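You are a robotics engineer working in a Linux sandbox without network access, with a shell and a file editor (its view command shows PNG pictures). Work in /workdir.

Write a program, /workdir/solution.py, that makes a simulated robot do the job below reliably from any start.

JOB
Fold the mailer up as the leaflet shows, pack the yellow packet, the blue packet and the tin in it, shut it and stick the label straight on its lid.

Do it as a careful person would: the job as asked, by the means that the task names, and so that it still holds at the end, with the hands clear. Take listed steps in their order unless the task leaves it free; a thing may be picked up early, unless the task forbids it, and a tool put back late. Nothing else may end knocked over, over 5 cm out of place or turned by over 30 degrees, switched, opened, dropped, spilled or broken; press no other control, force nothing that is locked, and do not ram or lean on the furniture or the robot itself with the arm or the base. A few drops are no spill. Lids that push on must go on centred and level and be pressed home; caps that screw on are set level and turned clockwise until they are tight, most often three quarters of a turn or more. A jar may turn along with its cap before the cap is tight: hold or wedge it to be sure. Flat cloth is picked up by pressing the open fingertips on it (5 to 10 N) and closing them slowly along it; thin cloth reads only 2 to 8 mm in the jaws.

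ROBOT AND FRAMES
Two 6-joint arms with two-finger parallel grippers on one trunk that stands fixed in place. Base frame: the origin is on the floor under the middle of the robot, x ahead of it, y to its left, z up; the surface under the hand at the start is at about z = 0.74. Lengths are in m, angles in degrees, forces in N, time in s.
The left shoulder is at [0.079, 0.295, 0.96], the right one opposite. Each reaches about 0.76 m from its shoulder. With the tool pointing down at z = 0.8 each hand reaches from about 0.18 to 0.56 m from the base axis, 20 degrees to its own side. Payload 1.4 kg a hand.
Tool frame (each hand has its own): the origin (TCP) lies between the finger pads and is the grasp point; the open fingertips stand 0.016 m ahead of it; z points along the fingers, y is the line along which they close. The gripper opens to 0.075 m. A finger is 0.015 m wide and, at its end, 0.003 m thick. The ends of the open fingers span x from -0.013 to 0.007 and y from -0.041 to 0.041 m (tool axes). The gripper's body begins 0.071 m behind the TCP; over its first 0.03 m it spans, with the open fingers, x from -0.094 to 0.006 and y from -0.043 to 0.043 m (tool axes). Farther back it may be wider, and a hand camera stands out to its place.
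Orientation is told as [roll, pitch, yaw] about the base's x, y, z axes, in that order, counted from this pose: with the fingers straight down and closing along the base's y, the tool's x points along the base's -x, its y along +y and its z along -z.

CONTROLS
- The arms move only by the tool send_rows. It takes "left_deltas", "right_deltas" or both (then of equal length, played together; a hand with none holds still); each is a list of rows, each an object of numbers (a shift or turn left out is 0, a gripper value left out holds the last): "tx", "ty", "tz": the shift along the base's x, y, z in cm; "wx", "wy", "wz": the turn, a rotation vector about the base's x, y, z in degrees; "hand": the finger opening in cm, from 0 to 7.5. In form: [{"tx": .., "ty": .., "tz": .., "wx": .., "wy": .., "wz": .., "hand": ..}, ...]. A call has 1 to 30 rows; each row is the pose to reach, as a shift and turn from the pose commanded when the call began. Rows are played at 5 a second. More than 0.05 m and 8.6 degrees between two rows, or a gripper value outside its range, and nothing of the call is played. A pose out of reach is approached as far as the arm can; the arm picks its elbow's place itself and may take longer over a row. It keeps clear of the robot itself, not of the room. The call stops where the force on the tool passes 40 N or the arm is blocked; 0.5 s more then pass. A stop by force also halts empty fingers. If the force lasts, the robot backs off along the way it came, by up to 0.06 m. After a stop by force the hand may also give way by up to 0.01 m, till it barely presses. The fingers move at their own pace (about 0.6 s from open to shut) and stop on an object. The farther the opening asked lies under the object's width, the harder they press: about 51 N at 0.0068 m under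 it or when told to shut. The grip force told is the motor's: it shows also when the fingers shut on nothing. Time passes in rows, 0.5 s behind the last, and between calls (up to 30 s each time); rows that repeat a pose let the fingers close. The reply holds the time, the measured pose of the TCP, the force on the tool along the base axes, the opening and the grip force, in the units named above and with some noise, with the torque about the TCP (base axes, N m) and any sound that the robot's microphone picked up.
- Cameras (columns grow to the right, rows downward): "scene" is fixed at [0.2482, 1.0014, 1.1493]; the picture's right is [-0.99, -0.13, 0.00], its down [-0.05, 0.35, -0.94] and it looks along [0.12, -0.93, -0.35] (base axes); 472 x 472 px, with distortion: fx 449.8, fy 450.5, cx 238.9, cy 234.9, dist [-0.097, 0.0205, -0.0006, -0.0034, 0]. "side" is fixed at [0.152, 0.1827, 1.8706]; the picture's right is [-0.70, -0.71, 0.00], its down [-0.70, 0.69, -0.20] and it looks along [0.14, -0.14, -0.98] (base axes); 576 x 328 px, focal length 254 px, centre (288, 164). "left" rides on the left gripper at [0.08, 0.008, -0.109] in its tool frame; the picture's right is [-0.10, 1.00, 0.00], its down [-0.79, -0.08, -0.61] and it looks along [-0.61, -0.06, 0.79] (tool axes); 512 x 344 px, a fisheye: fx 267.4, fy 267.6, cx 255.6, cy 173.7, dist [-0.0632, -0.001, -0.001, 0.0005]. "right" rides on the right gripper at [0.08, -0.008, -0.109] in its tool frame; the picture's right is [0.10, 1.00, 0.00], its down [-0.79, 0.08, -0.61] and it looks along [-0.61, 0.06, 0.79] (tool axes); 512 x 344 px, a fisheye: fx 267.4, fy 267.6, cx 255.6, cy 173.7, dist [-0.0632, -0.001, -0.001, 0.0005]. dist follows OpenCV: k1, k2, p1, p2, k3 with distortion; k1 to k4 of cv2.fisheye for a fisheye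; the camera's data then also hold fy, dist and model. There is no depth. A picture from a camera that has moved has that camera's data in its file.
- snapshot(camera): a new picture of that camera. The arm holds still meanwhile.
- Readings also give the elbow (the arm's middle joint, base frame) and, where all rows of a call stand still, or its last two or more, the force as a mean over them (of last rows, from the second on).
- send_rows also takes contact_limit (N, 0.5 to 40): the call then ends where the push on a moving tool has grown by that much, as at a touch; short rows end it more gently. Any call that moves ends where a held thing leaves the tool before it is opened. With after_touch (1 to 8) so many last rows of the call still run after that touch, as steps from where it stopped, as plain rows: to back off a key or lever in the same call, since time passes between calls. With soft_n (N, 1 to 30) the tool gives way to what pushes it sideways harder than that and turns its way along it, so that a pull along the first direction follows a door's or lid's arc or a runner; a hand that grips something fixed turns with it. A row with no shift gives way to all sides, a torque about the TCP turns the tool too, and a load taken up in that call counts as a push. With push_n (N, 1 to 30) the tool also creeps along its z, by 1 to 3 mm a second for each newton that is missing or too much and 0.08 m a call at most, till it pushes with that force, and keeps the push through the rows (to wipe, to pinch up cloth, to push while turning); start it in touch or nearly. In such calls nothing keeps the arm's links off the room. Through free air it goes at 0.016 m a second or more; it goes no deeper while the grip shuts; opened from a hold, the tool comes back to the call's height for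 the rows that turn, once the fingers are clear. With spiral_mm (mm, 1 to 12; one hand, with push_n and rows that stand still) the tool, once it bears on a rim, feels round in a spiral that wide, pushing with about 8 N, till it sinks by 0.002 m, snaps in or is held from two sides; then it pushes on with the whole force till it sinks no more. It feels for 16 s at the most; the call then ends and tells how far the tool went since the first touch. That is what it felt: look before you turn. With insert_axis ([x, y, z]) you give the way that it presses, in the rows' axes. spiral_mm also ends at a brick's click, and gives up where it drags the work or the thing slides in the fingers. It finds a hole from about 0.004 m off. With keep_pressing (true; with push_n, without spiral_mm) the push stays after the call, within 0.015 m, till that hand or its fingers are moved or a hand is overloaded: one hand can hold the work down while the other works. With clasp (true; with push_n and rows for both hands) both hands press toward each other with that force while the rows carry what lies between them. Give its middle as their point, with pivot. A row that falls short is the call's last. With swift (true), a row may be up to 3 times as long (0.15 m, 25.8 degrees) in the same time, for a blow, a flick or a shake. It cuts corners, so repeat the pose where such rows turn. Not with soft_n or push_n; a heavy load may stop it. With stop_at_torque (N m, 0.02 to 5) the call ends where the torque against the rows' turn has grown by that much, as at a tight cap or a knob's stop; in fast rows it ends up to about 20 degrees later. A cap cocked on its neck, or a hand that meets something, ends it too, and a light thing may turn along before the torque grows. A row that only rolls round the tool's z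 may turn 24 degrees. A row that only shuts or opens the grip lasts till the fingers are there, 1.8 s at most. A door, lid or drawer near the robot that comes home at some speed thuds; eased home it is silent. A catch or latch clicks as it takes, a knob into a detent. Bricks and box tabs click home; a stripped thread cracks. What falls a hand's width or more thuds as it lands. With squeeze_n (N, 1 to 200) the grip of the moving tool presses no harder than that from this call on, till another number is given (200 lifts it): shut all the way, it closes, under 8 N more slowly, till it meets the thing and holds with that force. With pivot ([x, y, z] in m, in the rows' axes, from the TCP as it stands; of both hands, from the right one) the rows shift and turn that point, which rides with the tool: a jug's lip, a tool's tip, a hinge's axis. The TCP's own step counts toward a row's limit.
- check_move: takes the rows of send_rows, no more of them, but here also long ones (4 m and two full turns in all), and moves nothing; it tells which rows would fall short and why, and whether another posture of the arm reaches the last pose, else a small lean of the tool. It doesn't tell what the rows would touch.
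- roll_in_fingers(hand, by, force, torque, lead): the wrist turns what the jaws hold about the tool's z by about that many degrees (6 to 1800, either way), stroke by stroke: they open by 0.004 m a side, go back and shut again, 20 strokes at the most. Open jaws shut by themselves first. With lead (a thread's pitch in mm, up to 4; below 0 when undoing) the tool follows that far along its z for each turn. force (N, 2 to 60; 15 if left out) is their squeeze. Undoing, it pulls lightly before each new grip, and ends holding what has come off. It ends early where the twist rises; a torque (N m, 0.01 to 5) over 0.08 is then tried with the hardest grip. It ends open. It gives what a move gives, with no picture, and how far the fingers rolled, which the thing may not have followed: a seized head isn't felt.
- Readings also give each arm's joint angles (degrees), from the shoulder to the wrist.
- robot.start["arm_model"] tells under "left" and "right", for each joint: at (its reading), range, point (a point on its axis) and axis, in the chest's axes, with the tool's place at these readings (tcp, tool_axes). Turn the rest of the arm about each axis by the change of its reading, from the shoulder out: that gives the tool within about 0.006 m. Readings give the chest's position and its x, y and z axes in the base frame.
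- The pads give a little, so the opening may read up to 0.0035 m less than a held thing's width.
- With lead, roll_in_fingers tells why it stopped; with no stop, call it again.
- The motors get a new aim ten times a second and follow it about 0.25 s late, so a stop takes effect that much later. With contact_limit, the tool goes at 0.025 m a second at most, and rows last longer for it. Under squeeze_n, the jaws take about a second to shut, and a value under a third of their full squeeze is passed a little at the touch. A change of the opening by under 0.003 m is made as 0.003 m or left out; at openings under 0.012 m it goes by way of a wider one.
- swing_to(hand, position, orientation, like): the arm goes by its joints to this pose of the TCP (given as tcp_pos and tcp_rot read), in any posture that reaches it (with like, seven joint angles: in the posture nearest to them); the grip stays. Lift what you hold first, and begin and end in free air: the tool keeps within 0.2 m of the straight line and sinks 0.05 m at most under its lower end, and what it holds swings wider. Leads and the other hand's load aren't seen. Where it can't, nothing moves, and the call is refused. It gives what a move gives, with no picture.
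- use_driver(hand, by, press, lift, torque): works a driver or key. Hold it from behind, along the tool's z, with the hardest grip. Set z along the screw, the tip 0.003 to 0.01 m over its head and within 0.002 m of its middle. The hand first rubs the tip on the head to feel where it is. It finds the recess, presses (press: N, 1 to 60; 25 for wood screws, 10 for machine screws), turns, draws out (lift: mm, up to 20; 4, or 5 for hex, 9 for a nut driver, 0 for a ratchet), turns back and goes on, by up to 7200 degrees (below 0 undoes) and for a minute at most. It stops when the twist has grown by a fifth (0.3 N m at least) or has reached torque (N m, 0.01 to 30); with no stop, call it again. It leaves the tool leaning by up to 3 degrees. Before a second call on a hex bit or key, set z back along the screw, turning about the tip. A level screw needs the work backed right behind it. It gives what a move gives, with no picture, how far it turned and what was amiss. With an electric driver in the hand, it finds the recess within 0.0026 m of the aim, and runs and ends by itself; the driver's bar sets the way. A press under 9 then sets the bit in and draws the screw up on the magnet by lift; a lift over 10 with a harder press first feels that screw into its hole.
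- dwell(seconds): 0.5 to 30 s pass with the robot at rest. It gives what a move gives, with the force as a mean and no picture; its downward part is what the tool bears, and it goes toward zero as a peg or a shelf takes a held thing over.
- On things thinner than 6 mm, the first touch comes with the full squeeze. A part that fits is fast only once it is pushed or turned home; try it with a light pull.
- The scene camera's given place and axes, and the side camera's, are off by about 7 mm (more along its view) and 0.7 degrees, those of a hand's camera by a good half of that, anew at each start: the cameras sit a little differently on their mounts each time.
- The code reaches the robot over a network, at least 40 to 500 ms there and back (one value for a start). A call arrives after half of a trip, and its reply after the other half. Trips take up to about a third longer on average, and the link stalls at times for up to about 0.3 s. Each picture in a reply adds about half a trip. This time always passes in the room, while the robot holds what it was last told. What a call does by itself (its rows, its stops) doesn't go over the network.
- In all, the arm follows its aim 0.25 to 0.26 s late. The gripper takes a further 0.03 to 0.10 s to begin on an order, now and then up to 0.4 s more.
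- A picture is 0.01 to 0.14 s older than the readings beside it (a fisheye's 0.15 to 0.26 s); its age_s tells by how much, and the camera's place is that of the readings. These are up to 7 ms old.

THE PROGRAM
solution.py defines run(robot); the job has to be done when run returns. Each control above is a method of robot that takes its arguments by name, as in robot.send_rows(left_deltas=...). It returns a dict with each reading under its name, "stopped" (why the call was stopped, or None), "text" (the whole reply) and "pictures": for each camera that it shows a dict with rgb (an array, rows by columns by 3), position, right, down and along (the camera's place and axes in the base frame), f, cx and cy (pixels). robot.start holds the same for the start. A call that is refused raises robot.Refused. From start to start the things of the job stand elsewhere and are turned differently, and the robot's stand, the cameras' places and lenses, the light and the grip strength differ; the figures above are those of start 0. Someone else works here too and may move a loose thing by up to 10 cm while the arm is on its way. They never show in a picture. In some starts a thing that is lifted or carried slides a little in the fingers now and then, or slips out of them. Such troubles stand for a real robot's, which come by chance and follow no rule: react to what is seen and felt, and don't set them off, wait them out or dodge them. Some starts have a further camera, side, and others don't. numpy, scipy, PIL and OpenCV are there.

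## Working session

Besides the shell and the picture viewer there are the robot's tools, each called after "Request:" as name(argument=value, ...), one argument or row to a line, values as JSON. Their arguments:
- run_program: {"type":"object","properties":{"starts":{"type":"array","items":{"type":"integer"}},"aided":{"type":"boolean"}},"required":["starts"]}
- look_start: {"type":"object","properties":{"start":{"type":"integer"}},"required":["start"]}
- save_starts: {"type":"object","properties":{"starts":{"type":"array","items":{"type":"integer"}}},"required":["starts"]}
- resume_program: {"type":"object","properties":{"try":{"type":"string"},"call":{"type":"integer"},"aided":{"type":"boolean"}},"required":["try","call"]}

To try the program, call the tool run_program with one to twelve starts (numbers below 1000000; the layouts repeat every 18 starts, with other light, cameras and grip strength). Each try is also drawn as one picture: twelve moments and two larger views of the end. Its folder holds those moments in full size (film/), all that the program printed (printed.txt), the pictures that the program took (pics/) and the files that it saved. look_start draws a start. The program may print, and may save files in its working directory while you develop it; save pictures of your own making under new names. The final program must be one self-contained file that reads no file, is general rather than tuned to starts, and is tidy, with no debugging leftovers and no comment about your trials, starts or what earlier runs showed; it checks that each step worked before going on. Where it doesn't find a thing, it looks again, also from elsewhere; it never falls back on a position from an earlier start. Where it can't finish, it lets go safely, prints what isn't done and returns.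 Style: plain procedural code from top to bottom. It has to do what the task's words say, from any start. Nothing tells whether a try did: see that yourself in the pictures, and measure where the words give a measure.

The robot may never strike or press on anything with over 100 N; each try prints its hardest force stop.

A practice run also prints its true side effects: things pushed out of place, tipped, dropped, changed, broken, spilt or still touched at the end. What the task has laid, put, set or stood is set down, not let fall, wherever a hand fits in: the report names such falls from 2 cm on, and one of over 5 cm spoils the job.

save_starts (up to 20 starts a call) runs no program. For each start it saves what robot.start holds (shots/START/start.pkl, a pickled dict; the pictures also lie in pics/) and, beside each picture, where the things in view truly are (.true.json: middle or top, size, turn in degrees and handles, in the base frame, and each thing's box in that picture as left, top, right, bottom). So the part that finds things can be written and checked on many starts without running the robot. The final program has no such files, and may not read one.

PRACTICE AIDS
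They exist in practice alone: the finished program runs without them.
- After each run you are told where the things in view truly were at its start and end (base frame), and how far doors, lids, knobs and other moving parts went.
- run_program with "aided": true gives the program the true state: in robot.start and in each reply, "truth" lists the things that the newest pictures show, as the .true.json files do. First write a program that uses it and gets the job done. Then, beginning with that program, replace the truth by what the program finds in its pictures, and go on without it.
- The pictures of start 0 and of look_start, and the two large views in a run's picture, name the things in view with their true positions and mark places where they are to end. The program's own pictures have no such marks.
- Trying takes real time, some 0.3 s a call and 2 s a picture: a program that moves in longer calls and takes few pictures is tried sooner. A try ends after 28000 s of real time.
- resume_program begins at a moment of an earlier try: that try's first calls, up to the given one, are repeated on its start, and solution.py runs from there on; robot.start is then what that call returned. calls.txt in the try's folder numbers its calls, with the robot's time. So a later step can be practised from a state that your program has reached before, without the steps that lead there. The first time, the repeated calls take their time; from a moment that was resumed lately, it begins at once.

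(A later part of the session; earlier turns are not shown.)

```bash
cd /workdir && cat src/a_base.py
```

```text
"""Fold a roll-end mailer, pack it, shut it and label it with two arms.

The arms are first calibrated on the flat blank's outline. From then on the mailer is followed by fitting a model of
its hinged panels to the pictures, and the fingertips are led in the mailer's own frame: origin in the middle of its
base, X along its long side, Y toward the lid. Poses are 4 x 4 matrices in metres; places on the mailer, on the label
and on the tool, and finger openings, are written in mm. Forces are set through the known softness of the joints.
"""
import re
from contextlib import suppress
from itertools import product

import cv2
import numpy as np
from scipy.ndimage import map_coordinates
from scipy.optimize import least_squares
from scipy.spatial.transform import Rotation

HANDS = ("left", "right")
SIDE = {"left": -1, "right": 1}
OTHER = {"left": "right", "right": "left"}
TABLE = 0.74
UP = np.array([0.0, 0.0, 1.0])
OPEN = 75
S = {}  # everything that the program knows about the robot and the scene


class Failed(Exception):
    """A step could not be done."""


def repeat(step, trouble, *arguments, times=3):
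    """Do a step until it tells that it has worked."""
    for _ in range(times):
        if step(*arguments):
            return
        print("#DBG again", trouble, arguments)
    raise Failed(trouble)


# ---------------------------------------------------------------- geometry

def sind(a):
    return np.sin(np.radians(a))


def cosd(a):
    return np.cos(np.radians(a))


def wrap(a):
    return (a + 180) % 360 - 180


def unit(v):
    v = np.asarray(v, float)
    return v / np.linalg.norm(v)


def cross(a, b):
    return np.array([a[1] * b[2] - a[2] * b[1], a[2] * b[0] - a[0] * b[2], a[0] * b[1] - a[1] * b[0]])


def rot(v):
    return cv2.Rodrigues(np.asarray(v, float))[0]


def rotvec(R):
    return Rotation.from_matrix(R).as_rotvec()


def turn(axis, degrees):
    return rot(np.asarray(axis, float) * np.radians(degrees))


def pose(R=np.eye(3), p=(0, 0, 0)):
    T = np.eye(4)
    T[:3, :3], T[:3, 3] = R, p
    return T


def inv(T):
    return pose(T[:3, :3].T, -T[:3, :3].T @ T[:3, 3])


def apply(T, P):
    return np.asarray(P, float) @ T[:3, :3].T + T[:3, 3]


def nudge(x):
    return pose(rot(x[:3]), x[3:6])


def shifted(T, d):
    return pose(T[:3, :3], T[:3, 3] + d)


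def on_table(x, y, yaw):
    return pose(turn(UP, yaw), (x, y, TABLE))


def flat(T):
    """The x, y and yaw of a pose."""
    return np.array([T[0, 3], T[1, 3], np.degrees(np.arctan2(T[1, 0], T[0, 0]))])


def axes(z, x):
    """The rotation whose third axis is z and whose first lies nearest to x."""
    z = unit(z)
    x = unit(np.asarray(x, float) - z * (np.asarray(x, float) @ z))
    return np.stack([x, cross(z, x), z], 1)


def lean(heading, tilt, roll=0):
    """A tool that points down, tilted toward the heading; unrolled, its camera is on the underside."""
    return turn(UP, heading) @ turn((0, 1, 0), -tilt) @ np.diag([-1.0, 1, -1]) @ turn(UP, roll)


def tool(point, R, tip=(0, 0, 16)):
    """The pose with rotation R that has a point of the tool at the given point (both in mm)."""
    return pose(R, (np.asarray(point, float) - R @ tip) / 1000)


def between(A, B, s):
    return pose(rot(rotvec(B[:3, :3] @ A[:3, :3].T) * s) @ A[:3, :3], A[:3, 3] + (B[:3, 3] - A[:3, 3]) * s)


def gap(A, B):
    """Distance (m) and angle (degrees) between two poses."""
    c = (np.trace(B[:3, :3] @ A[:3, :3].T) - 1) / 2
    return np.linalg.norm(B[:3, 3] - A[:3, 3]), np.degrees(np.arccos(np.clip(c, -1, 1)))


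# ---------------------------------------------------------------- arm kinematics

LIMITS = np.radians([[-148, 173], [-88, 118], [2, 175], [-88, 88], [2, 178], [-118, 118]])
UPPER, FORE, WRIST, BEND = 0.264, 0.2522, 0.074, np.radians(-13.76)
TCP = np.array([0.044, 0, 0.1663])


def shoulder(hand):
    return np.array([0.06, -0.3 * SIDE[hand], 0.96])


def chain(hand, q):
    """Shoulder, elbow, wrist and hand joint, the axis of the last but one joint, and the tool's pose."""
    sg = SIDE[hand]
    out = np.array([np.cos(q[0]), sg * np.sin(q[0]), 0])
    lean = np.array([q[1], q[1] + q[2] + BEND, q[1] + q[2] + q[3], q[1] + q[2] + q[3] - np.pi / 2])
    d = np.outer(np.sin(lean), out) + np.outer(np.cos(lean), UP)
    points = shoulder(hand) + np.cumsum([0.02 * out, UPPER * d[0], FORE * d[1], WRIST * d[2]], 0)
    R = rot(-sg * d[3] * (q[4] - np.pi / 2)) @ np.stack([-d[3], cross(UP, out), d[2]], 1) @ rot(UP * sg * q[5])
    return points, d[3], pose(R, points[3] + R @ TCP)


def fk(hand, q):
    return chain(hand, q)[2]


def jacobian(hand, q, point):
    """Rows: how each joint moves a point that rides with the tool (first three) and turns the tool."""
    points, swing, T = chain(hand, q)
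    sg = SIDE[hand]
    level = np.array([-sg * np.sin(q[0]), np.cos(q[0]), 0])
    spins = np.array([sg * UP, level, level, level, -sg * swing, sg * T[:3, 2]])
    return np.c_[np.cross(spins, point - np.vstack([shoulder(hand), points, points[3]])), spins]


def ik(hand, T):
    """Joint angles for a tool pose, and the degrees left to the nearest limit."""
    sg, R = SIDE[hand], T[:3, :3]
    w = T[:3, 3] - R @ TCP - shoulder(hand)
    heading = np.arctan2(w[1], w[0])
    out = np.array([np.cos(heading), np.sin(heading), 0])
    left = cross(UP, out)
    lean = np.arctan2(R[:, 2] @ out, R[2, 2]) % (2 * np.pi)
    u = np.sin(lean) * out + np.cos(lean) * UP
    a = np.sin(lean) * UP - np.cos(lean) * out
    swing = np.arctan2(R[:, 2] @ left, R[:, 2] @ u)
    roll = np.arctan2(R[:, 0] @ (np.cos(swing) * left - np.sin(swing) * u), -R[:, 0] @ a)
    w = w - WRIST * u - 0.02 * out
    c = (w @ w - UPPER ** 2 - FORE ** 2) / (2 * UPPER * FORE)
    knee = np.arccos(np.clip(c, -1, 1))
    first = np.arctan2(w @ out, w[2]) - np.arctan2(FORE * np.sin(knee), UPPER + FORE * np.cos(knee))
    q = np.array([sg * heading, first, knee - BEND, lean - first - knee + BEND, np.pi / 2 - sg * swing, sg * roll])
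    stretch = knee - 0.3 if c < 1 else 0.7 - c
    return q, np.degrees(min((q - LIMITS[:, 0]).min(), (LIMITS[:, 1] - q).min(), stretch))


BALLS = np.array([(0, 0, 6, 12), (-12, 0, -22, 22), (-20, 0, -72, 44), (-66, 0, -72, 44), (-44, 0, -140, 36),
                  (30, 0, -117, 18), (82, 0, -116, 28)]) / 1000
STAND = (0, 0, 0.865), (0.145, 0.45, 0.03)  # the middle and half size of the plate that carries the arms
FEEDER = ((0, 0.038, -0.04), (0.06, 0.059, 0.04)), ((0, 0, -0.04), (0.03, 0.045, 0.04))  # the same, from the label


def balls(hand, T):
    """Centres and radii of balls that cover the hand and its arm."""
    (_, elbow, wrist, joint), swing, _ = chain(hand, ik(hand, T)[0])
    arm = np.vstack([np.linspace(elbow, wrist, 5), joint, joint + 0.06 * swing])
    return np.vstack([apply(T, BALLS[:, :3]), arm]), np.r_[BALLS[:, 3], [0.04] * len(arm)]


def from_block(points, middle, half):
    """How far points lie from an upright block."""
    return np.linalg.norm(np.maximum(abs(points - middle) - half, 0), axis=1)


def room_to_feeder(centres, radii):
    """How far balls stay from the feeder and its overhanging label."""
    centres = apply(inv(S["feeder"]), centres)
    return min((from_block(centres, *block) - radii).min() for block in FEEDER)


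def can_reach(hand, T, margin=8, room=0.0):
    """Whether the pose is within the joints' range and clear of the robot's stand, the table and the label feeder."""
    if spare(hand, T) < margin:
        return False
    centres, radii = balls(hand, T)
    stand = from_block(centres, *STAND) - 0.025
    stand = np.minimum(stand, from_block(centres, shoulder(hand) - 0.04 * UP, (0, 0, 0.04)) - 0.065)
    over_table = (centres[:, 2] - TABLE - radii)[2:].min() > 0.008
    return over_table and min((stand - radii).min(), room_to_feeder(centres, radii) - 0.002) > room


def apart(left, right):
    """The room between the two arms with their tools at these poses."""
    (a, r), (b, s) = balls("left", left), balls("right", right)
    return (np.linalg.norm(a[:, None] - b, axis=2) - r[:, None] - s).min()


def radial(hand, point):
    """Distance and heading of a point from the hand's shoulder."""
    x, y = np.asarray(point)[:2] - shoulder(hand)[:2]
    return np.hypot(x, y), np.degrees(np.arctan2(y, x))


# ---------------------------------------------------------------- moving

STIFFNESS = np.array([80.0, 80, 80, 10, 10, 10])  # N m per radian
LAG = np.radians([0.2, 0.33, 0.25, 0.25, 0.28, 0.18])  # by which friction keeps each joint behind its aim


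def read_pose(hand):
    reply = S["reply"]
    R = Rotation.from_euler("xyz", reply[hand + "_tcp_rot"], degrees=True).as_matrix()
    return pose(R @ np.diag([-1.0, 1, -1]), reply[hand + "_tcp_pos"])


def true_pose(hand, T=None):
    """The tool's pose with the calibrated joint offsets taken into account."""
    return fk(hand, ik(hand, read_pose(hand) if T is None else T)[0] + S["offset"][hand])


def spare(hand, T):
    """Degrees left to the nearest joint limit at a true tool pose."""
    q, margin = ik(hand, T)
    q = q - S["offset"][hand]
    return min(margin + 3, np.degrees(min((q - LIMITS[:, 0]).min(), (LIMITS[:, 1] - q).min())))


def width(hand):
    return S["reply"][hand + "_grip_width"] * 1000


def start_up(robot):
    S.clear()
    S.update(robot=robot, reply=robot.start, white={}, clicks=0, adrift=set())
    S.update(angles=dict.fromkeys(HINGES, 0), goods={}, packed=[], feeder=np.eye(4))
    S["offset"] = {h: np.zeros(6) for h in HANDS}
    S["mount"] = {h: np.zeros(6) for h in HANDS}
    S["slack"] = {h: np.zeros(6) for h in HANDS}
    S["push"] = {h: np.zeros(3) for h in HANDS}
    S["tip"] = {h: np.array([0, 0, 0.016]) for h in HANDS}
    S["grip"] = {h: OPEN for h in HANDS}
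    S["sent"] = {h: read_pose(h) for h in HANDS}
    S["aim"] = dict(S["sent"])
    for name, picture in robot.start["pictures"].items():
        S["white"][name] = white_point(picture["rgb"])


def send(commands, options):
    """Play commanded poses and finger openings as rows. Gives the row at which they ended early, else 0."""
    calls = {}
    for hand, poses in commands.items():
        base, rows = S["sent"][hand], []
        for T, opening in poses:
            values = [*((T[:3, 3] - base[:3, 3]) * 100), *np.degrees(rotvec(T[:3, :3] @ base[:3, :3].T)), opening / 10]
            rows.append(dict(zip(("tx", "ty", "tz", "wx", "wy", "wz", "hand"), map(float, values))))
        calls[hand + "_deltas"] = rows
    reply = S["reply"] = S["robot"].send_rows(**calls, **options)
    S["clicks"] += len(re.findall("click", "".join(re.findall("heard:.*", reply["text"]))))
    short = {hand: text for hand in HANDS for key, text in reply.items() if key.startswith(hand + " hand out of reach")}
    ended = reply["stopped"] or "".join(short.values())
    row = int(re.search(r"row (\d+)", ended + " row 1")[1]) if ended else 0
    if ended: print("#DBG stop", list(short), ended)  #DBG
    for hand in HANDS:
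        if reply["stopped"] or hand in short:
            S["sent"][hand], S["aim"][hand], S["push"][hand] = read_pose(hand), true_pose(hand), np.zeros(3)
            S["adrift"].add(hand)
        elif hand in commands:
            S["sent"][hand] = commands[hand][row - 1][0]
            S["aim"][hand] = true_pose(hand) if row else S["aim"][hand]
    return row


def anchor(hand):
    """After a stop the commanded pose is known only roughly: set it to the pose that was read."""
    if hand in S["adrift"] and not S["push"][hand].any() and ik(hand, read_pose(hand))[1] > 3:
        position, orientation, joints = (S["reply"][hand + key] for key in ("_tcp_pos", "_tcp_rot", "_joint angles"))
        with suppress(S["robot"].Refused):
            S["robot"].swing_to(hand=hand, position=position, orientation=orientation, like=joints)
            print("#DBG anchored", hand, (read_pose(hand) - S["sent"][hand])[:3, 3] * 1000)
            S["sent"][hand], S["aim"][hand] = read_pose(hand), true_pose(hand)
            S["adrift"].remove(hand)


def command(hand, T, push):
    """The pose to ask for so that the tool comes to T and presses there with the force `push`."""
    q = ik(hand, T)[0]
    bend = jacobian(hand, q, apply(T, S["tip"][hand]))[:, :3] @ push / STIFFNESS
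    return fk(hand, q - S["offset"][hand] + LAG * S["slack"][hand] + bend)


def move(paths, grips=None, step=0.035, twist=7.0, rest=2, patience=8, **options):
    """Lead the hands side by side through their waypoints, and take the way up again where it is cut short.

    A waypoint is a true tool pose, or a tuple of such a pose, the force to press with and maybe the fingers' opening.
    """
    for hand in paths:
        anchor(hand)
    S["grip"].update(grips or {})
    resting = {hand: [(S["aim"][hand], S["push"][hand])] for hand in HANDS}
    rows = {hand: [(S["aim"][hand], S["push"][hand], S["grip"][hand])] for hand in paths}
    for i in range(max(map(len, paths.values()))):
        legs, count = {}, 1
        for hand, path in paths.items():
            end = path[min(i, len(path) - 1)]
            end = end if isinstance(end, tuple) else (end, np.zeros(3))
            A, f, v, B, g, w = legs[hand] = (*rows[hand][-1], *end, rows[hand][-1][2])[:6]
            d, a = gap(A, B)
            far, round_ = gap(command(hand, A, f), command(hand, B, g))
            needed = max(d / step, a / twist, far / 0.04, round_ / 7.2, np.linalg.norm(g - f) / 3, abs(w - v) / 9)
            count = max(count, int(np.ceil(needed - 1e-3)))
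        for hand, (A, f, v, B, g, w) in legs.items():
            shares = np.arange(1, count + 1) / count
            rows[hand] += [(between(A, B, s), f + (g - f) * s, v + (w - v) * s) for s in shares]
    commands = {}
    dbg_rows(rows)  #DBG
    for hand, poses in rows.items():
        before, commands[hand] = ik(hand, poses[0][0])[0], []
        for T, push, opening in poses[1:]:
            q = ik(hand, T)[0]
            S["slack"][hand] = np.clip(S["slack"][hand] + (q - before) / (0.5 * LAG), -1, 1)
            commands[hand].append((command(hand, T, push), opening))
            before = q
        commands[hand] += commands[hand][-1:] * rest
        S["aim"][hand], S["push"][hand], S["grip"][hand] = poses[-1]
    for i in range(0, len(commands[hand]), 30):
        row = send({h: c[i:i + 30] for h, c in commands.items()}, options)
        stop = S["reply"]["stopped"]
        if row and (stop or i + row < len(rows[hand]) - 1):
            patience -= 3 if stop and "left the tool" not in stop else 1
            if patience < 0:
                raise Failed("an arm cannot go on: " + (stop or "its way is out of reach"))
            remaining = {h: poses[min(i + row + (not stop), len(poses) - 1):] for h, poses in rows.items()}
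            grips = {h: poses[0][2] for h, poses in remaining.items()}
            return move(resting | remaining, grips, step, twist, rest, patience, **options)
        if row:
            return


def go(hand, path, grip=None, **options):
    """Lead one hand through a waypoint or a list of them."""
    path = path if isinstance(path, list) else [path]
    move({hand: path}, None if grip is None else {hand: grip}, **options)


def joint_path(hand, A, B):
    """Poses on the way from A to B when all joints turn evenly."""
    a, b = ik(hand, A)[0], ik(hand, B)[0]
    count = int(np.degrees(abs(b - a).max()) / 5) + 1
    return [fk(hand, a + (b - a) * (i + 1) / count) for i in range(count)]


# ---------------------------------------------------------------- cameras

def nominal_mount(hand):
    sg = SIDE[hand]
    return pose(axes((-0.609, 0.0597 * sg, 0.791), (0.0975 * sg, 0.9952, 0)), (0.08, -0.008 * sg, -0.1093))


def white_point(rgb):
    pixels = rgb[::3, ::3].reshape(-1, 3).astype(float) + 1
    tint = pixels / pixels.mean(1, keepdims=True)
    grey = (np.ptp(tint, axis=1) < 0.25) & (pixels.mean(1) > 70)
    return np.median(tint[grey], 0) if grey.sum() > 100 else np.ones(3)


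def view_of(name, picture):
    """A picture with its colours balanced and its camera's best known pose."""
    view = dict(picture, name=name)
    view["pose"] = pose(axes(picture["along"], picture["right"]), picture["position"])
    if name in HANDS:
        view["joints"] = ik(name, view["pose"] @ inv(nominal_mount(name)))[0]
        view["pose"] = camera_pose(name, view["joints"], S["offset"][name], S["mount"][name])
    colour = cv2.GaussianBlur(picture["rgb"].astype(np.float32), (0, 0), 0.7) / S["white"][name].astype(np.float32)
    view["light"] = colour.mean(2)
    view["tint"] = colour / (view["light"][..., None] + 6)
    red, green, blue = view["tint"].transpose(2, 0, 1)
    view["pink"] = red - green - 2.5 * np.maximum(green - blue - 0.08, 0)
    return view


def camera_pose(hand, q, offset, mount):
    return fk(hand, q + offset) @ nominal_mount(hand) @ nudge(mount)


def look(name):
    return view_of(name, S["robot"].snapshot(camera=name)["pictures"][name])


def project(view, P, T=None):
    """Pixels of base-frame points; T stands in for the camera's pose."""
    T = view["pose"] if T is None else T
    x, y, z = np.moveaxis((np.asarray(P) - T[:3, 3]) @ T[:3, :3], -1, 0)
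    if view.get("model") == "fisheye":
        r = np.hypot(x, y) + 1e-12
        t = np.minimum(np.arctan2(r, z), 1.7)
        scale = t * np.polyval([*view["dist"][::-1], 1], t * t) / r
        u, v = x * scale, y * scale
    else:
        u, v = np.clip(x / np.maximum(z, 1e-6), -1.5, 1.5), np.clip(y / np.maximum(z, 1e-6), -1.5, 1.5)
        if "dist" in view:
            k1, k2, p1, p2, k3 = view["dist"]
            r2 = u * u + v * v
            scale = np.polyval([k3, k2, k1, 1], r2)
            u, v = (u * scale + 2 * p1 * u * v + p2 * (r2 + 2 * u * u),
                    v * scale + p1 * (r2 + 2 * v * v) + 2 * p2 * u * v)
    return np.stack([view["f"] * u + view["cx"], view.get("fy", view["f"]) * v + view["cy"]], -1)


def sample(image, pixels, outside=0.0):
    return map_coordinates(image, [pixels[..., 1], pixels[..., 0]], order=1, cval=outside)
```

```bash
cd /workdir && cat src/c_see.py src/f_label.py
```

```text
# ---------------------------------------------------------------- seeing the mailer

def dense(outline):
    """Points (m) closely spaced round an outline (mm)."""
    corners = np.c_[outline, np.zeros(len(outline))] / 1000
    return np.vstack([np.linspace(a, b, int(np.linalg.norm(b - a) / 0.006) + 1, endpoint=False)
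                      for a, b in zip(corners, np.roll(corners, -1, 0))])


LOOPS = [dense(panel[3]) for panel in PANELS.values()]
RIM = np.vstack(LOOPS)
RIM_STEP = np.vstack([np.roll(loop, -1, 0) - loop for loop in LOOPS])
RIM_PANEL = np.concatenate([np.full(len(loop), i) for i, loop in enumerate(LOOPS)])
HINGES = list(PANELS)[1:]


def panel_frames(state):
    """The panels' poses for a state: the mailer's x, y and yaw, then its hinges' angles."""
    frames = folded(dict(zip(HINGES, state[3:])))
    return on_table(*state[:3]) @ np.array([frames[name] for name in PANELS])


def placed(frames, panels, points):
    return np.einsum("nij,nj->ni", frames[panels, :3, :3], points) + frames[panels, :3, 3]


def silhouette(view, frames, T):
    """Where the mailer would show, and the rims of the panels' faces that are turned to the camera."""
    inner = ((T[:3, 3] - frames[:, :3, 3]) * frames[:, :3, 2]).sum(1) > CARD / 2
    rim = RIM + np.outer(inner[RIM_PANEL], UP * CARD)
    pixels = project(view, placed(frames, RIM_PANEL, rim), T)
    mask = np.zeros(view["light"].shape, np.uint8)
    for i in range(len(LOOPS)):
        cv2.fillPoly(mask, [np.round(pixels[RIM_PANEL == i] * 16).astype(np.int32)], 1, shift=4)
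    return mask, rim


def weigh(view):
    """Adds to a view how much each pixel speaks for card: not at all where an arm may hide it."""
    hidden = np.zeros(view["light"].shape, np.uint8)
    for hand in set(HANDS) - {view["name"]}:
        for centre, radius in zip(*balls(hand, true_pose(hand))):
            sight = centre - view["pose"][:3, 3]
            if unit(sight) @ view["pose"][:3, 2] > 0.1:
                pixel = np.round(project(view, centre)).astype(int).tolist()
                cv2.circle(hidden, pixel, int(view["f"] * radius / np.linalg.norm(sight)), 1, -1)
    level = np.percentile(view["light"], 70)
    pink = np.clip((view["pink"] - 0.17) * 12, -1, 1)
    telling = np.where(pink > 0, view["light"] > 0.2 * level, (view["light"] > 0.55 * level) & (hidden == 0))
    view["evidence"] = pink * telling
    view["hidden"] = hidden * (pink < 0)
    return view


def coverage(views, state):
    """The area (m2) of card that the state's silhouettes cover, less that of anything else."""
    frames, area = panel_frames(state), 0
    for view in views:
        pixel = max(np.linalg.norm(view["pose"][:3, 3] - frames[0, :3, 3]), 0.15) / view["f"]
        area += view["evidence"][silhouette(view, frames, view["pose"])[0] > 0].sum() * pixel ** 2
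    return area


def rough_fit(views, state, spread):
    """Climb to the state with the best coverage."""
    def score(x):
        return coverage(views, x) - 2e-5 * (((x - state) / spread) ** 2).sum()

    best, top = state, score(state)
    for size in (1.5, 0.7, 0.3):
        for _ in range(4):
            before = top
            for step in np.diag(spread * size)[np.r_[True, True, True, spread[3:] > 6]]:
                for x in (best + step, best - step):
                    best, top = max((best, top), (x, score(x)), key=lambda pair: pair[1])
            if top == before:
                break
    return best


def outline_edges(view, frames, T, reach):
    """Silhouette points (panel, place on it, normal in the picture, edge found there), and how many were in sight."""
    mask, rim = silhouette(view, frames, T)
    points = rim + RIM_STEP / 2
    pixels = project(view, placed(frames, RIM_PANEL, points), T)
    along = project(view, placed(frames, RIM_PANEL, points + RIM_STEP / 2), T) - pixels
    normals = along[:, ::-1] * [1, -1] / (np.linalg.norm(along, axis=1, keepdims=True) + 1e-9)
    ahead, behind = (sum(sample(mask, pixels + normals * d * sg, 1) for d in (1.6, 5)) for sg in (1, -1))
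    normals[behind < ahead] *= -1
    outermost = (np.minimum(ahead, behind) == 0) & (np.maximum(ahead, behind) > 0)
    keep = np.flatnonzero(outermost & (sample(view["hidden"], pixels + 3 * normals, 1) == 0))
    offsets, found = pink_edges(view, pixels[keep], normals[keep], reach)
    outside, inside = (sample(view["evidence"], pixels[keep] + d * normals[keep]) for d in (3, -3))
    in_sight = found | (abs(outside * inside) > 0.3)
    keep = keep[found]
    edges = pixels[keep] + normals[keep] * offsets[found, None]
    return (RIM_PANEL[keep], points[keep], normals[keep], edges), in_sight.sum()


def fine_fit(views, state, expected, spread):
    """Fit state and cameras to the pink edges. Gives the state, its doubt and the share of outline that agrees."""
    loose = [[0.012] * 3 + [0.008] * 3 if v["name"] == "scene" else [0.003] * 3 + [0.001] * 3 for v in views]
    scale, count = np.r_[spread, np.ravel(loose)], len(state)
    x = np.r_[state - expected, np.zeros(6 * len(views))] / scale

    def unpack(x):
        values = x * scale
        cameras = [v["pose"] @ nudge(n) for v, n in zip(views, values[count:].reshape(-1, 6))]
        return panel_frames(expected + values[:count]), cameras

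    def misfit(x):
        frames, poses = unpack(x)
        return np.concatenate([((project(v, placed(frames, panels, points), T) - target) * normals).sum(1)
                               for v, T, (panels, points, normals, target) in zip(views, poses, edges)])

    for reach in (20, 14, 9, 6, 4, 3):
        frames, poses = unpack(x)
        edges, in_sight = zip(*(outline_edges(v, frames, T, reach) for v, T in zip(views, poses)))
        errors = misfit(x)
        slopes = np.stack([(misfit(x + step) - errors) / 1e-3 for step in np.eye(len(x)) * 1e-3], 1)
        step = np.zeros(len(x))
        for _ in range(6):
            weights = 0.25 / (1 + ((errors + slopes @ step) / (reach / 4)) ** 2) ** 1.5
            stiffness = (slopes.T * weights) @ slopes + np.eye(len(x))
            step = -np.linalg.solve(stiffness, (slopes.T * weights) @ errors + x)
        x = x + step
    doubt = np.sqrt(np.diag(np.linalg.inv(stiffness))) * scale
    share = (abs(errors + slopes @ step) < 1.5).sum() / (sum(in_sight) + 10)
    return expected + (x * scale)[:count], doubt[:count], share


def state_of(place, angles):
    return np.r_[place, [angles[name] for name in HINGES]]


def fit_mailer(views, place, angles, unsure):
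    """Fit the mailer from about this place and these angles, of which the unsure ones may be well off."""
    expected = state_of(place, angles)
    spread = state_of((0.02, 0.02, 8), {name: 15 if name in unsure else 3 for name in HINGES})
    fit = fine_fit(views, expected, expected, spread)
    if fit[2] < 0.85:
        fit = max(fit, fine_fit(views, rough_fit(views, expected, spread), expected, spread), key=lambda f: f[2])
    return fit


def mailer_views():
    return [weigh(look(name)) for name in ("left", "right", "scene")]


def is_sound(fit):
    return fit[2] > 0.55 and fit[1][:2].max() < 0.003


def keep_fit(fit, unsure):
    """Take over a fit if it is sound, and tell whether it is."""
    if is_sound(fit):
        S["box"] = on_table(*fit[0][:3])
        S["angles"].update({name: fit[0][3 + HINGES.index(name)] for name in unsure})
    return is_sound(fit)


def locate(*unsure):
    """Take the mailer's place, and the angles of the hinges named, from new pictures."""
    views = mailer_views()
    fit = fit_mailer(views, flat(S["box"]), S["angles"], unsure)
    seen(views, unsure, *fit)  #DBG
    return keep_fit(fit, unsure)


def search_mailer(views, angles, unsure):
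    """The fit that starts from the likeliest of the places all around the last known one."""
    shifts = np.arange(-0.12, 0.13, 0.04)
    places = [flat(S["box"]) + change for change in product(shifts, shifts, (-30, -15, 0, 15, 30))]
    print("#DBG wide search")
    return fit_mailer(views, max(places, key=lambda place: coverage(views, state_of(place, angles))), angles, unsure)


def expect(angles):
    """Locate the mailer after a step that should have turned hinges to about these angles, but may not have."""
    views, before = mailer_views(), dict(S["angles"])
    S["angles"].update(angles)
    fit = fit_mailer(views, flat(S["box"]), S["angles"], angles)
    as_before, as_hoped = (coverage(views, state_of(fit[0][:3], hinges)) for hinges in (before, S["angles"]))
    if not is_sound(fit) or as_before > as_hoped + 0.001:
        unchanged = fit_mailer(views, flat(S["box"]), before, angles)
        print("#DBG unchanged?", fit[2], unchanged[2])
        fit = unchanged if is_sound(unchanged) else fit
    if fit[2] < 0.5:
        fit = max(fit, *(search_mailer(views, hinges, angles) for hinges in (before, S["angles"])), key=lambda f: f[2])
    seen(views, tuple(angles), *fit)  #DBG
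    keep_fit(fit, angles)


def find_mailer(*unsure):
    """Locate the mailer while no hand holds it; if it is not where it was, search around, then also from higher up."""
    for _ in range(3):
        views = mailer_views()
        fit = fit_mailer(views, flat(S["box"]), S["angles"], unsure)
        if not is_sound(fit) or fit[2] < 0.62:
            fit = max(fit, search_mailer(views, S["angles"], unsure), key=lambda f: f[2])
        seen(views, unsure, *fit)  #DBG
        if keep_fit(fit, unsure):
            return
        for hand in HANDS:
            higher = shifted(S["aim"][hand], UP * 0.05)
            if can_reach(hand, higher):
                go(hand, higher, rest=4)
    raise Failed("the mailer is not to be seen")


# ---------------------------------------------------------------- seeing the goods and the label

GOOD = np.array([116.0, 46, 16])
HUES = {"yellow packet": 70, "blue packet": 223, "tin": 25}
LABEL_HEIGHT = 0.075


def colour_mask(view, name, points):
    """Which of the points show the good's colour."""
    red, green, blue = view["tint"].transpose(2, 0, 1)
    hue, strength = np.degrees(np.arctan2(green - blue, red - green)), np.hypot(green - blue, red - green)
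    coloured = (abs(wrap(hue - HUES[name])) < 13) & (strength > 0.24)
    return (sample(coloured.astype(np.float32), project(view, points)) > 0.5).astype(np.uint8)


def find_good(view, name):
    """The good's place, if the picture shows all of it lying flat."""
    cell = 0.0015
    grid = plane((0.5, 0.3), 0.45, cell, GOOD[2] / 2000)
    mask = colour_mask(view, name, grid)
    mask = cv2.morphologyEx(cv2.morphologyEx(mask, cv2.MORPH_CLOSE, np.ones((5, 5))), cv2.MORPH_OPEN, np.ones((2, 2)))
    for contour in cv2.findContours(mask, cv2.RETR_EXTERNAL, cv2.CHAIN_APPROX_SIMPLE)[0]:
        corners = grid[0, 0, :2] + (cv2.boxPoints(cv2.minAreaRect(contour))[:, ::-1] - 0.5) * cell
        short, long = sorted([corners[1] - corners[0], corners[2] - corners[1]], key=np.linalg.norm)
        place = on_table(*corners.mean(0), np.degrees(np.arctan2(long[1], long[0])))
        sight = apply(inv(place), view["pose"][:3, 3])
        extra = np.linalg.norm([long, short], axis=1) * 1000 - GOOD[:2] - GOOD[2] * abs(sight[:2] / sight[2])
        if -10 < extra.min() and extra.max() < 7:
            return place
    return None


def note_goods(view):
    """Update the places of the unpacked goods that the picture shows. Gives their names."""
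    places = {name: find_good(view, name) for name in HUES if name not in S["packed"]}
    places = {name: place for name, place in places.items() if place is not None}
    for name, place in places.items(): dbg_place(name, place)  #DBG
    S["goods"].update(places)
    return set(places)


def slide_in_fingers(name, tilt):
    """How far (mm) the good in the left hand has slid along its length, if that is more than a little."""
    view = look("left")
    place = fk("left", view["joints"] + S["offset"]["left"]) @ inv(good_grasp(np.eye(4), tilt))
    top = np.array(list(product(range(-130, 131, 2), range(-24, 25, 2), [GOOD[2]])))
    along = top[colour_mask(view, name, apply(place, top[None] / 1000))[0] > 0, 0]
    ends = np.percentile(along, (1, 99)) + 5 if len(along) > 100 else np.zeros(2)
    print("#DBG slide", name, len(along), ends.round())
    juts_out = np.abs(ends).max() > 76  # glare can hide an end, but cannot make the good look longer
    return ends.mean() if juts_out and abs(ends.mean()) > 20 else 0


def rectangle(x, near, far):
    return np.array([(-x, near), (x, near), (x, far), (-x, far)]) / 1000


def find_label(view):
    """The label's place on its feeder, if the picture shows it."""
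    patches = [(rectangle(58, -19, 95), -1), (rectangle(30, -19, 45), 2)]
    middle, reach, cell, yaws = (0.42, -0.3), 0.42, 0.004, np.arange(0, 360, 6)
    for _ in range(2):
        grid = plane(middle, reach, cell, LABEL_HEIGHT)
        level = 0.6 * np.percentile(view["light"], 70)
        above_fingers = view["light"][:int(view["cy"])]
        evidence = np.clip(3 * np.log((sample(above_fingers, project(view, grid), level) + 1) / level), -1, 1)
        place, share = match(evidence, grid, patches, yaws)
        middle, reach, cell, yaws = place[:2, 3], 0.13, 0.0008, flat(place)[2] + np.arange(-7, 7.1, 0.5)
    return shifted(place, UP * LABEL_HEIGHT) if share > 0.75 else None


def fit_label(view, place):
    """The label's exact place from its three edges on the dark feeder; None if they are not there."""
    points, tangents = along_edges(rectangle(30, -45, 45), 0.003)
    points, tangents = (np.c_[v, np.zeros(len(v))][points[:, 1] > -0.017] for v in (points, tangents))
    for reach in (30, 15, 6, 3):
        camera = inv(place) @ view["pose"]
        pixels, normals = image_normals(view, points, tangents, np.cross(tangents, UP), camera)
        steps = np.arange(-reach - 2, reach + 2.1, 0.25)
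        light = sample(view["light"], pixels[:, None] + normals[:, None] * steps[:, None])
        drop = light[:, :-16] - light[:, 16:]
        good = drop.max(1) > 0.5 * np.percentile(light, 90)
        target = pixels + normals * steps[8:-8][drop.argmax(1), None]

        def misfit(x):
            errors = ((project(view, points, inv(nudge(x)) @ camera) - target) * normals).sum(1)
            return np.r_[errors[good], x[[0, 1, 5]] * 300]

        fit = least_squares(misfit, np.zeros(6), loss="cauchy", f_scale=reach / 3, x_scale=0.01)
        place = place @ nudge(fit.x)
    print("#DBG fit_label", (abs(fit.fun[:-3]) < 1.2).sum() / len(points), apply(inv(S["feeder"]), place[:3, 3]) * 1000)
    if (abs(fit.fun[:-3]) < 1.2).sum() < 0.85 * len(points):
        return None
    return pose(turn(UP, flat(place)[2]), place[:3, 3])


def find_stuck_label(view):
    """The label's x, y and yaw on the shut lid, if the picture shows it there."""
    grid = plane(S["box"][:2, 3], 0.12, 0.001, LABEL_HEIGHT)
    plain = np.clip((0.17 - sample(view["pink"], project(view, grid), 1)) * 12, -1, 1)
    patches = [(rectangle(44, -45, 45), -1), (rectangle(30, -45, 45), 1)]
    place, share = match(plain, grid, patches, flat(S["box"])[2] + np.arange(-20, 20.1, 1))
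    print("#DBG stuck", share, flat(inv(S["box"]) @ place))
    return flat(inv(S["box"]) @ place) if share > 0.6 else None


# ---------------------------------------------------------------- the label

FREE = 72  # mm of the label that stick out of the jaws
LABEL_WAYS = list(product((1, -1), range(-20, 21, 5), (64, 67, 70, 73, 76)))  # the tool's roll, skew and pitch


def label_pose(frame, way, y, z, pitch, opening=0, finger=-1, down=0):
    """A waypoint for the finger on the label's sticky side (-1) or on its face (1)."""
    R = turn((1, 0, 0), -pitch) @ turn(UP, way[1]) @ axes((0, 1, 0), (way[0], 0, 0))
    return frame @ tool((0, y, z), R, (0, finger * np.sign(R[1, 1]) * opening / 2, 16)), -down * UP, opening


def lid_frame(box):
    """Where the label belongs on the shut mailer."""
    return box @ pose(p=(0.012, 0, 0.075))


def label_ease(box, way):
    """How well the label can be taken and laid this way. The flatter the tool, the less the label has to be bent."""
    taking = ((-51, 45, 76, OPEN), (-28, 8, way[2]), (30, 0, way[2]), (25, 110, way[2]))
    laying = ((10, 77, 60), (-22, 9, 60), (-22, 9, 90, 30), (22, 0, 95, 44, 1), (8, 40, 90, 75, 1))
    taking = [label_pose(S["feeder"], way, *values)[0] for values in taking]
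    laying = [label_pose(lid_frame(box), way, *values)[0] for values in laying]
    covers = [balls("right", T) for T in taking]
    stand = min((from_block(centres, *STAND) - radii).min() for centres, radii in covers) * 1000
    reach = min(spare("right", T) for T in taking + laying)
    return min(reach, 14) + min(stand, 18) - 0.4 * abs(way[1]) - 0.3 * way[2]


def push_mailer(goal):
    """Push the shut mailer to the right with the open left fingers."""
    R, start = lean(0, 45), S["box"]
    use_tip("left")
    glide("left", at((-165, 0, 150), lean(0, 40)), 70)
    go("left", at((-120, 0, 25), R), rest=0)
    go("left", [between(start, goal, s) @ tool((-90, 0, 25), R) for s in np.linspace(0, 1, 6)], step=0.012)
    S["box"] = goal
    go("left", [at((-120, 0, 40), R), at((-165, 0, 150), lean(0, 40))])


def take_label(way):
    """Hook the label's overhanging end up with one finger, pinch it with the other, and peel it off the feeder."""
    def near(y, z, opening=0, down=0, pitch=way[2]):
        return label_pose(place, way, y, z, pitch, opening, -1, down)

    def hooked(bend, opening, more=0):
        y = -13.7 - 30 * cosd(bend) + 13 * cosd(way[2]) / sind(way[2])
        return near(y + more, 30 * sind(bend) - 13, opening)

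    use_tip("right")
    place = S["feeder"]
    glide("right", near(-51, 45, OPEN, pitch=76)[0], OPEN)
    view = look("right")
    fits = [fit_label(view, place @ pose(p=(0, y, 0))) for y in (0, 0.015, 0.03)]
    place = next((fit for fit in fits if fit is not None), None)
    lab2("hover")  #DBG
    if place is None:
        search_label()
        return False
    for y in (30, 0):  # pressed down, its far part stays put while the end is raised
        go("right", near(y, 10), step=0.02, rest=0)
        go("right", [near(y, 0, 0, down) for down in (0, 6, 6, 0)] + [near(y, 10)], step=0.004, rest=0)
    wide, bend = (np.interp(way[2], (64, 76), ends) for ends in ((38, 57), (43, 50)))
    go("right", near(-52, 30, wide), step=0.02, rest=0)
    go("right", [near(-52, 0, wide), hooked(0, wide, -9)], step=0.008)
    go("right", [hooked(0, wide), hooked(20, wide)], step=0.002)
    go("right", [hooked(angle, wide) for angle in np.linspace(20, bend, 4)[1:]], step=0.0015)
    look("right"); lab2("hooked")  #DBG
    closing = [hooked(bend, wide - 6, -1.5), hooked(bend, 29, -1), hooked(bend, 20)]
    go("right", closing, step=0.001, rest=4, squeeze_n=8)
    look("right"); lab2("closing")  #DBG
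    if width("right") > 25:  # it has doubled up between the fingers
        go("right", [near(-38, 10, 50), near(-45, 0, 50), near(-53, 0, 50)], step=0.002, squeeze_n=200)
        go("right", near(-53, 45, OPEN), step=0.008)
        return False
    go("right", [hooked(bend + 2, opening, 0.7) for opening in (15, 10, 5, 0)], rest=4, squeeze_n=200)
    go("right", near(-18, 40), step=0.005, rest=0)
    go("right", [near(10, 70), near(25, 110)], step=0.008, rest=4)
    view = look("right")
    lab2("off")  #DBG
    spots = apply(place, np.array(list(product((-24, -18, -12, 12, 18, 24), (25, 30, 35, 40), [0]))) / 1000)
    print("#DBG spots", np.median(sample(view["light"], project(view, spots))) / np.percentile(view["light"], 70))
    return np.median(sample(view["light"], project(view, spots))) < 0.8 * np.percentile(view["light"], 70)


def lay_label(way):
    """Set the label's free end on the lid, roll it down, and peel the fingers off it."""
    def place(*values):
        return label_pose(lid_frame(S["box"]), way, *values)

    def swung(angle, radius, lift=0):
        return place(46.5 - radius * cosd(angle), radius * sind(angle) + lift, 60)

    glide("right", swung(60, FREE, 45)[0])
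    known = S["box"]
    find_mailer()
    if gap(known, S["box"])[0] < 0.015:  # the earlier pictures were taken from nearer by
        S["box"] = known
    go("right", swung(60, FREE, 25), rest=0)
    lab("above")  #DBG
    go("right", swung(60, FREE, -4), step=0.004)
    rolling = [swung(angle, FREE - less, -less) for angle, less in ((50, 3), (40, 3), (30, 3), (20, 2.5))]
    go("right", rolling + [swung(8, FREE - 3)], step=0.005)
    lab("laid"); lab3("laid", way)  #DBG
    go("right", [place(-22, 7, 60, 0, -1, down) for down in (1, 2, 3)], rest=5)  # so that it lies flat and sticks
    lab3("tacked", way)  #DBG
    height = tip_place("right")[2] - LABEL_HEIGHT * 1000
    go("right", [place(-22, height, 60 + opening, opening) for opening in range(0, 31, 6)], step=0.005)
    lab3("opened", way)  #DBG
    for y in (22, 8):
        go("right", place(y, 7, 92, y + 22, 1), rest=1)
        go("right", [place(y, 0, 95, y + 22, 1, down) for down in (0, 4, 4, 0)], step=0.004, rest=0)
        go("right", place(y, 7, 95, y + 22, 1) if y > 8 else place(y, 0, 95, y + 22, 1, 4))
        lab3("down", way)  #DBG
    go("right", [place(8, 0, 95, opening, 1, 4) for opening in range(33, 76, 3)])
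    lab3("peeled", way)  #DBG
    go("right", [place(8, 0, 95, 75, 1), place(8, 40, 90, 75, 1)], step=0.006)
    lab("lifted"); lab3("lifted", way)  #DBG


def press_label(way):
    """Press the label down all along its length."""
    def place(y, z, down=0):
        return label_pose(lid_frame(S["box"]), way, y, z, pitch, 0, 1, down)

    def ease(pitch):
        return min(10, *(spare("right", label_pose(lid_frame(S["box"]), way, y, 0, pitch)[0]) for y in (-40, 40)))

    pitch = max((90, 80, 70, 60), key=ease)
    go("right", place(0, 30), rest=0)
    for y in (0, 10, 20, 30, 40, -10, -20, -30, -40):
        go("right", place(y, 9), rest=0)
        go("right", [place(y, 0), place(y, 0, 5), place(y, 0, 5), place(y, 0), place(y, 9)], step=0.004, rest=0)
    go("right", label_pose(lid_frame(S["box"]), way, 0, 50, 70)[0])
    lab("pressed")  #DBG


def label_mailer():
    """Move the mailer over to the feeder, stick the label on, and see that it lies straight on the shut lid."""
    search_label()
    glide("right", parked("right"))
    x, y = S["box"][0, 3] + 0.02, max(S["feeder"][1, 3] + 0.21, -0.06)
    goals = [on_table(x, y, yaw) for yaw in (-82, -72, -62)]
    push_mailer(max(goals, key=lambda box: max(label_ease(box, way) for way in LABEL_WAYS)))
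    find_mailer()
    glide("left", parked("left"), OPEN)
    checkpoint("pushed")  #DBG
    way = max(LABEL_WAYS, key=lambda way: label_ease(S["box"], way))
    print("#DBG way", way, label_ease(S["box"], way), flat(S["box"]))
    repeat(take_label, "the label could not be taken off its feeder", way, times=6)
    lay_label(way)
    locate()
    press_label(way)
    place = find_stuck_label(overlook("right", lid_frame(S["box"])[:3, 3], 0.25))
    glide("right", parked("right"), OPEN)
    if place is None or abs(place[2]) > 6 or abs(place[1]) > 0.018:
        raise Failed("the label does not lie straight on the lid")
    if not locate("lid") or S["angles"]["lid"] < 82:
        raise Failed("the lid is not seen to be shut")
```

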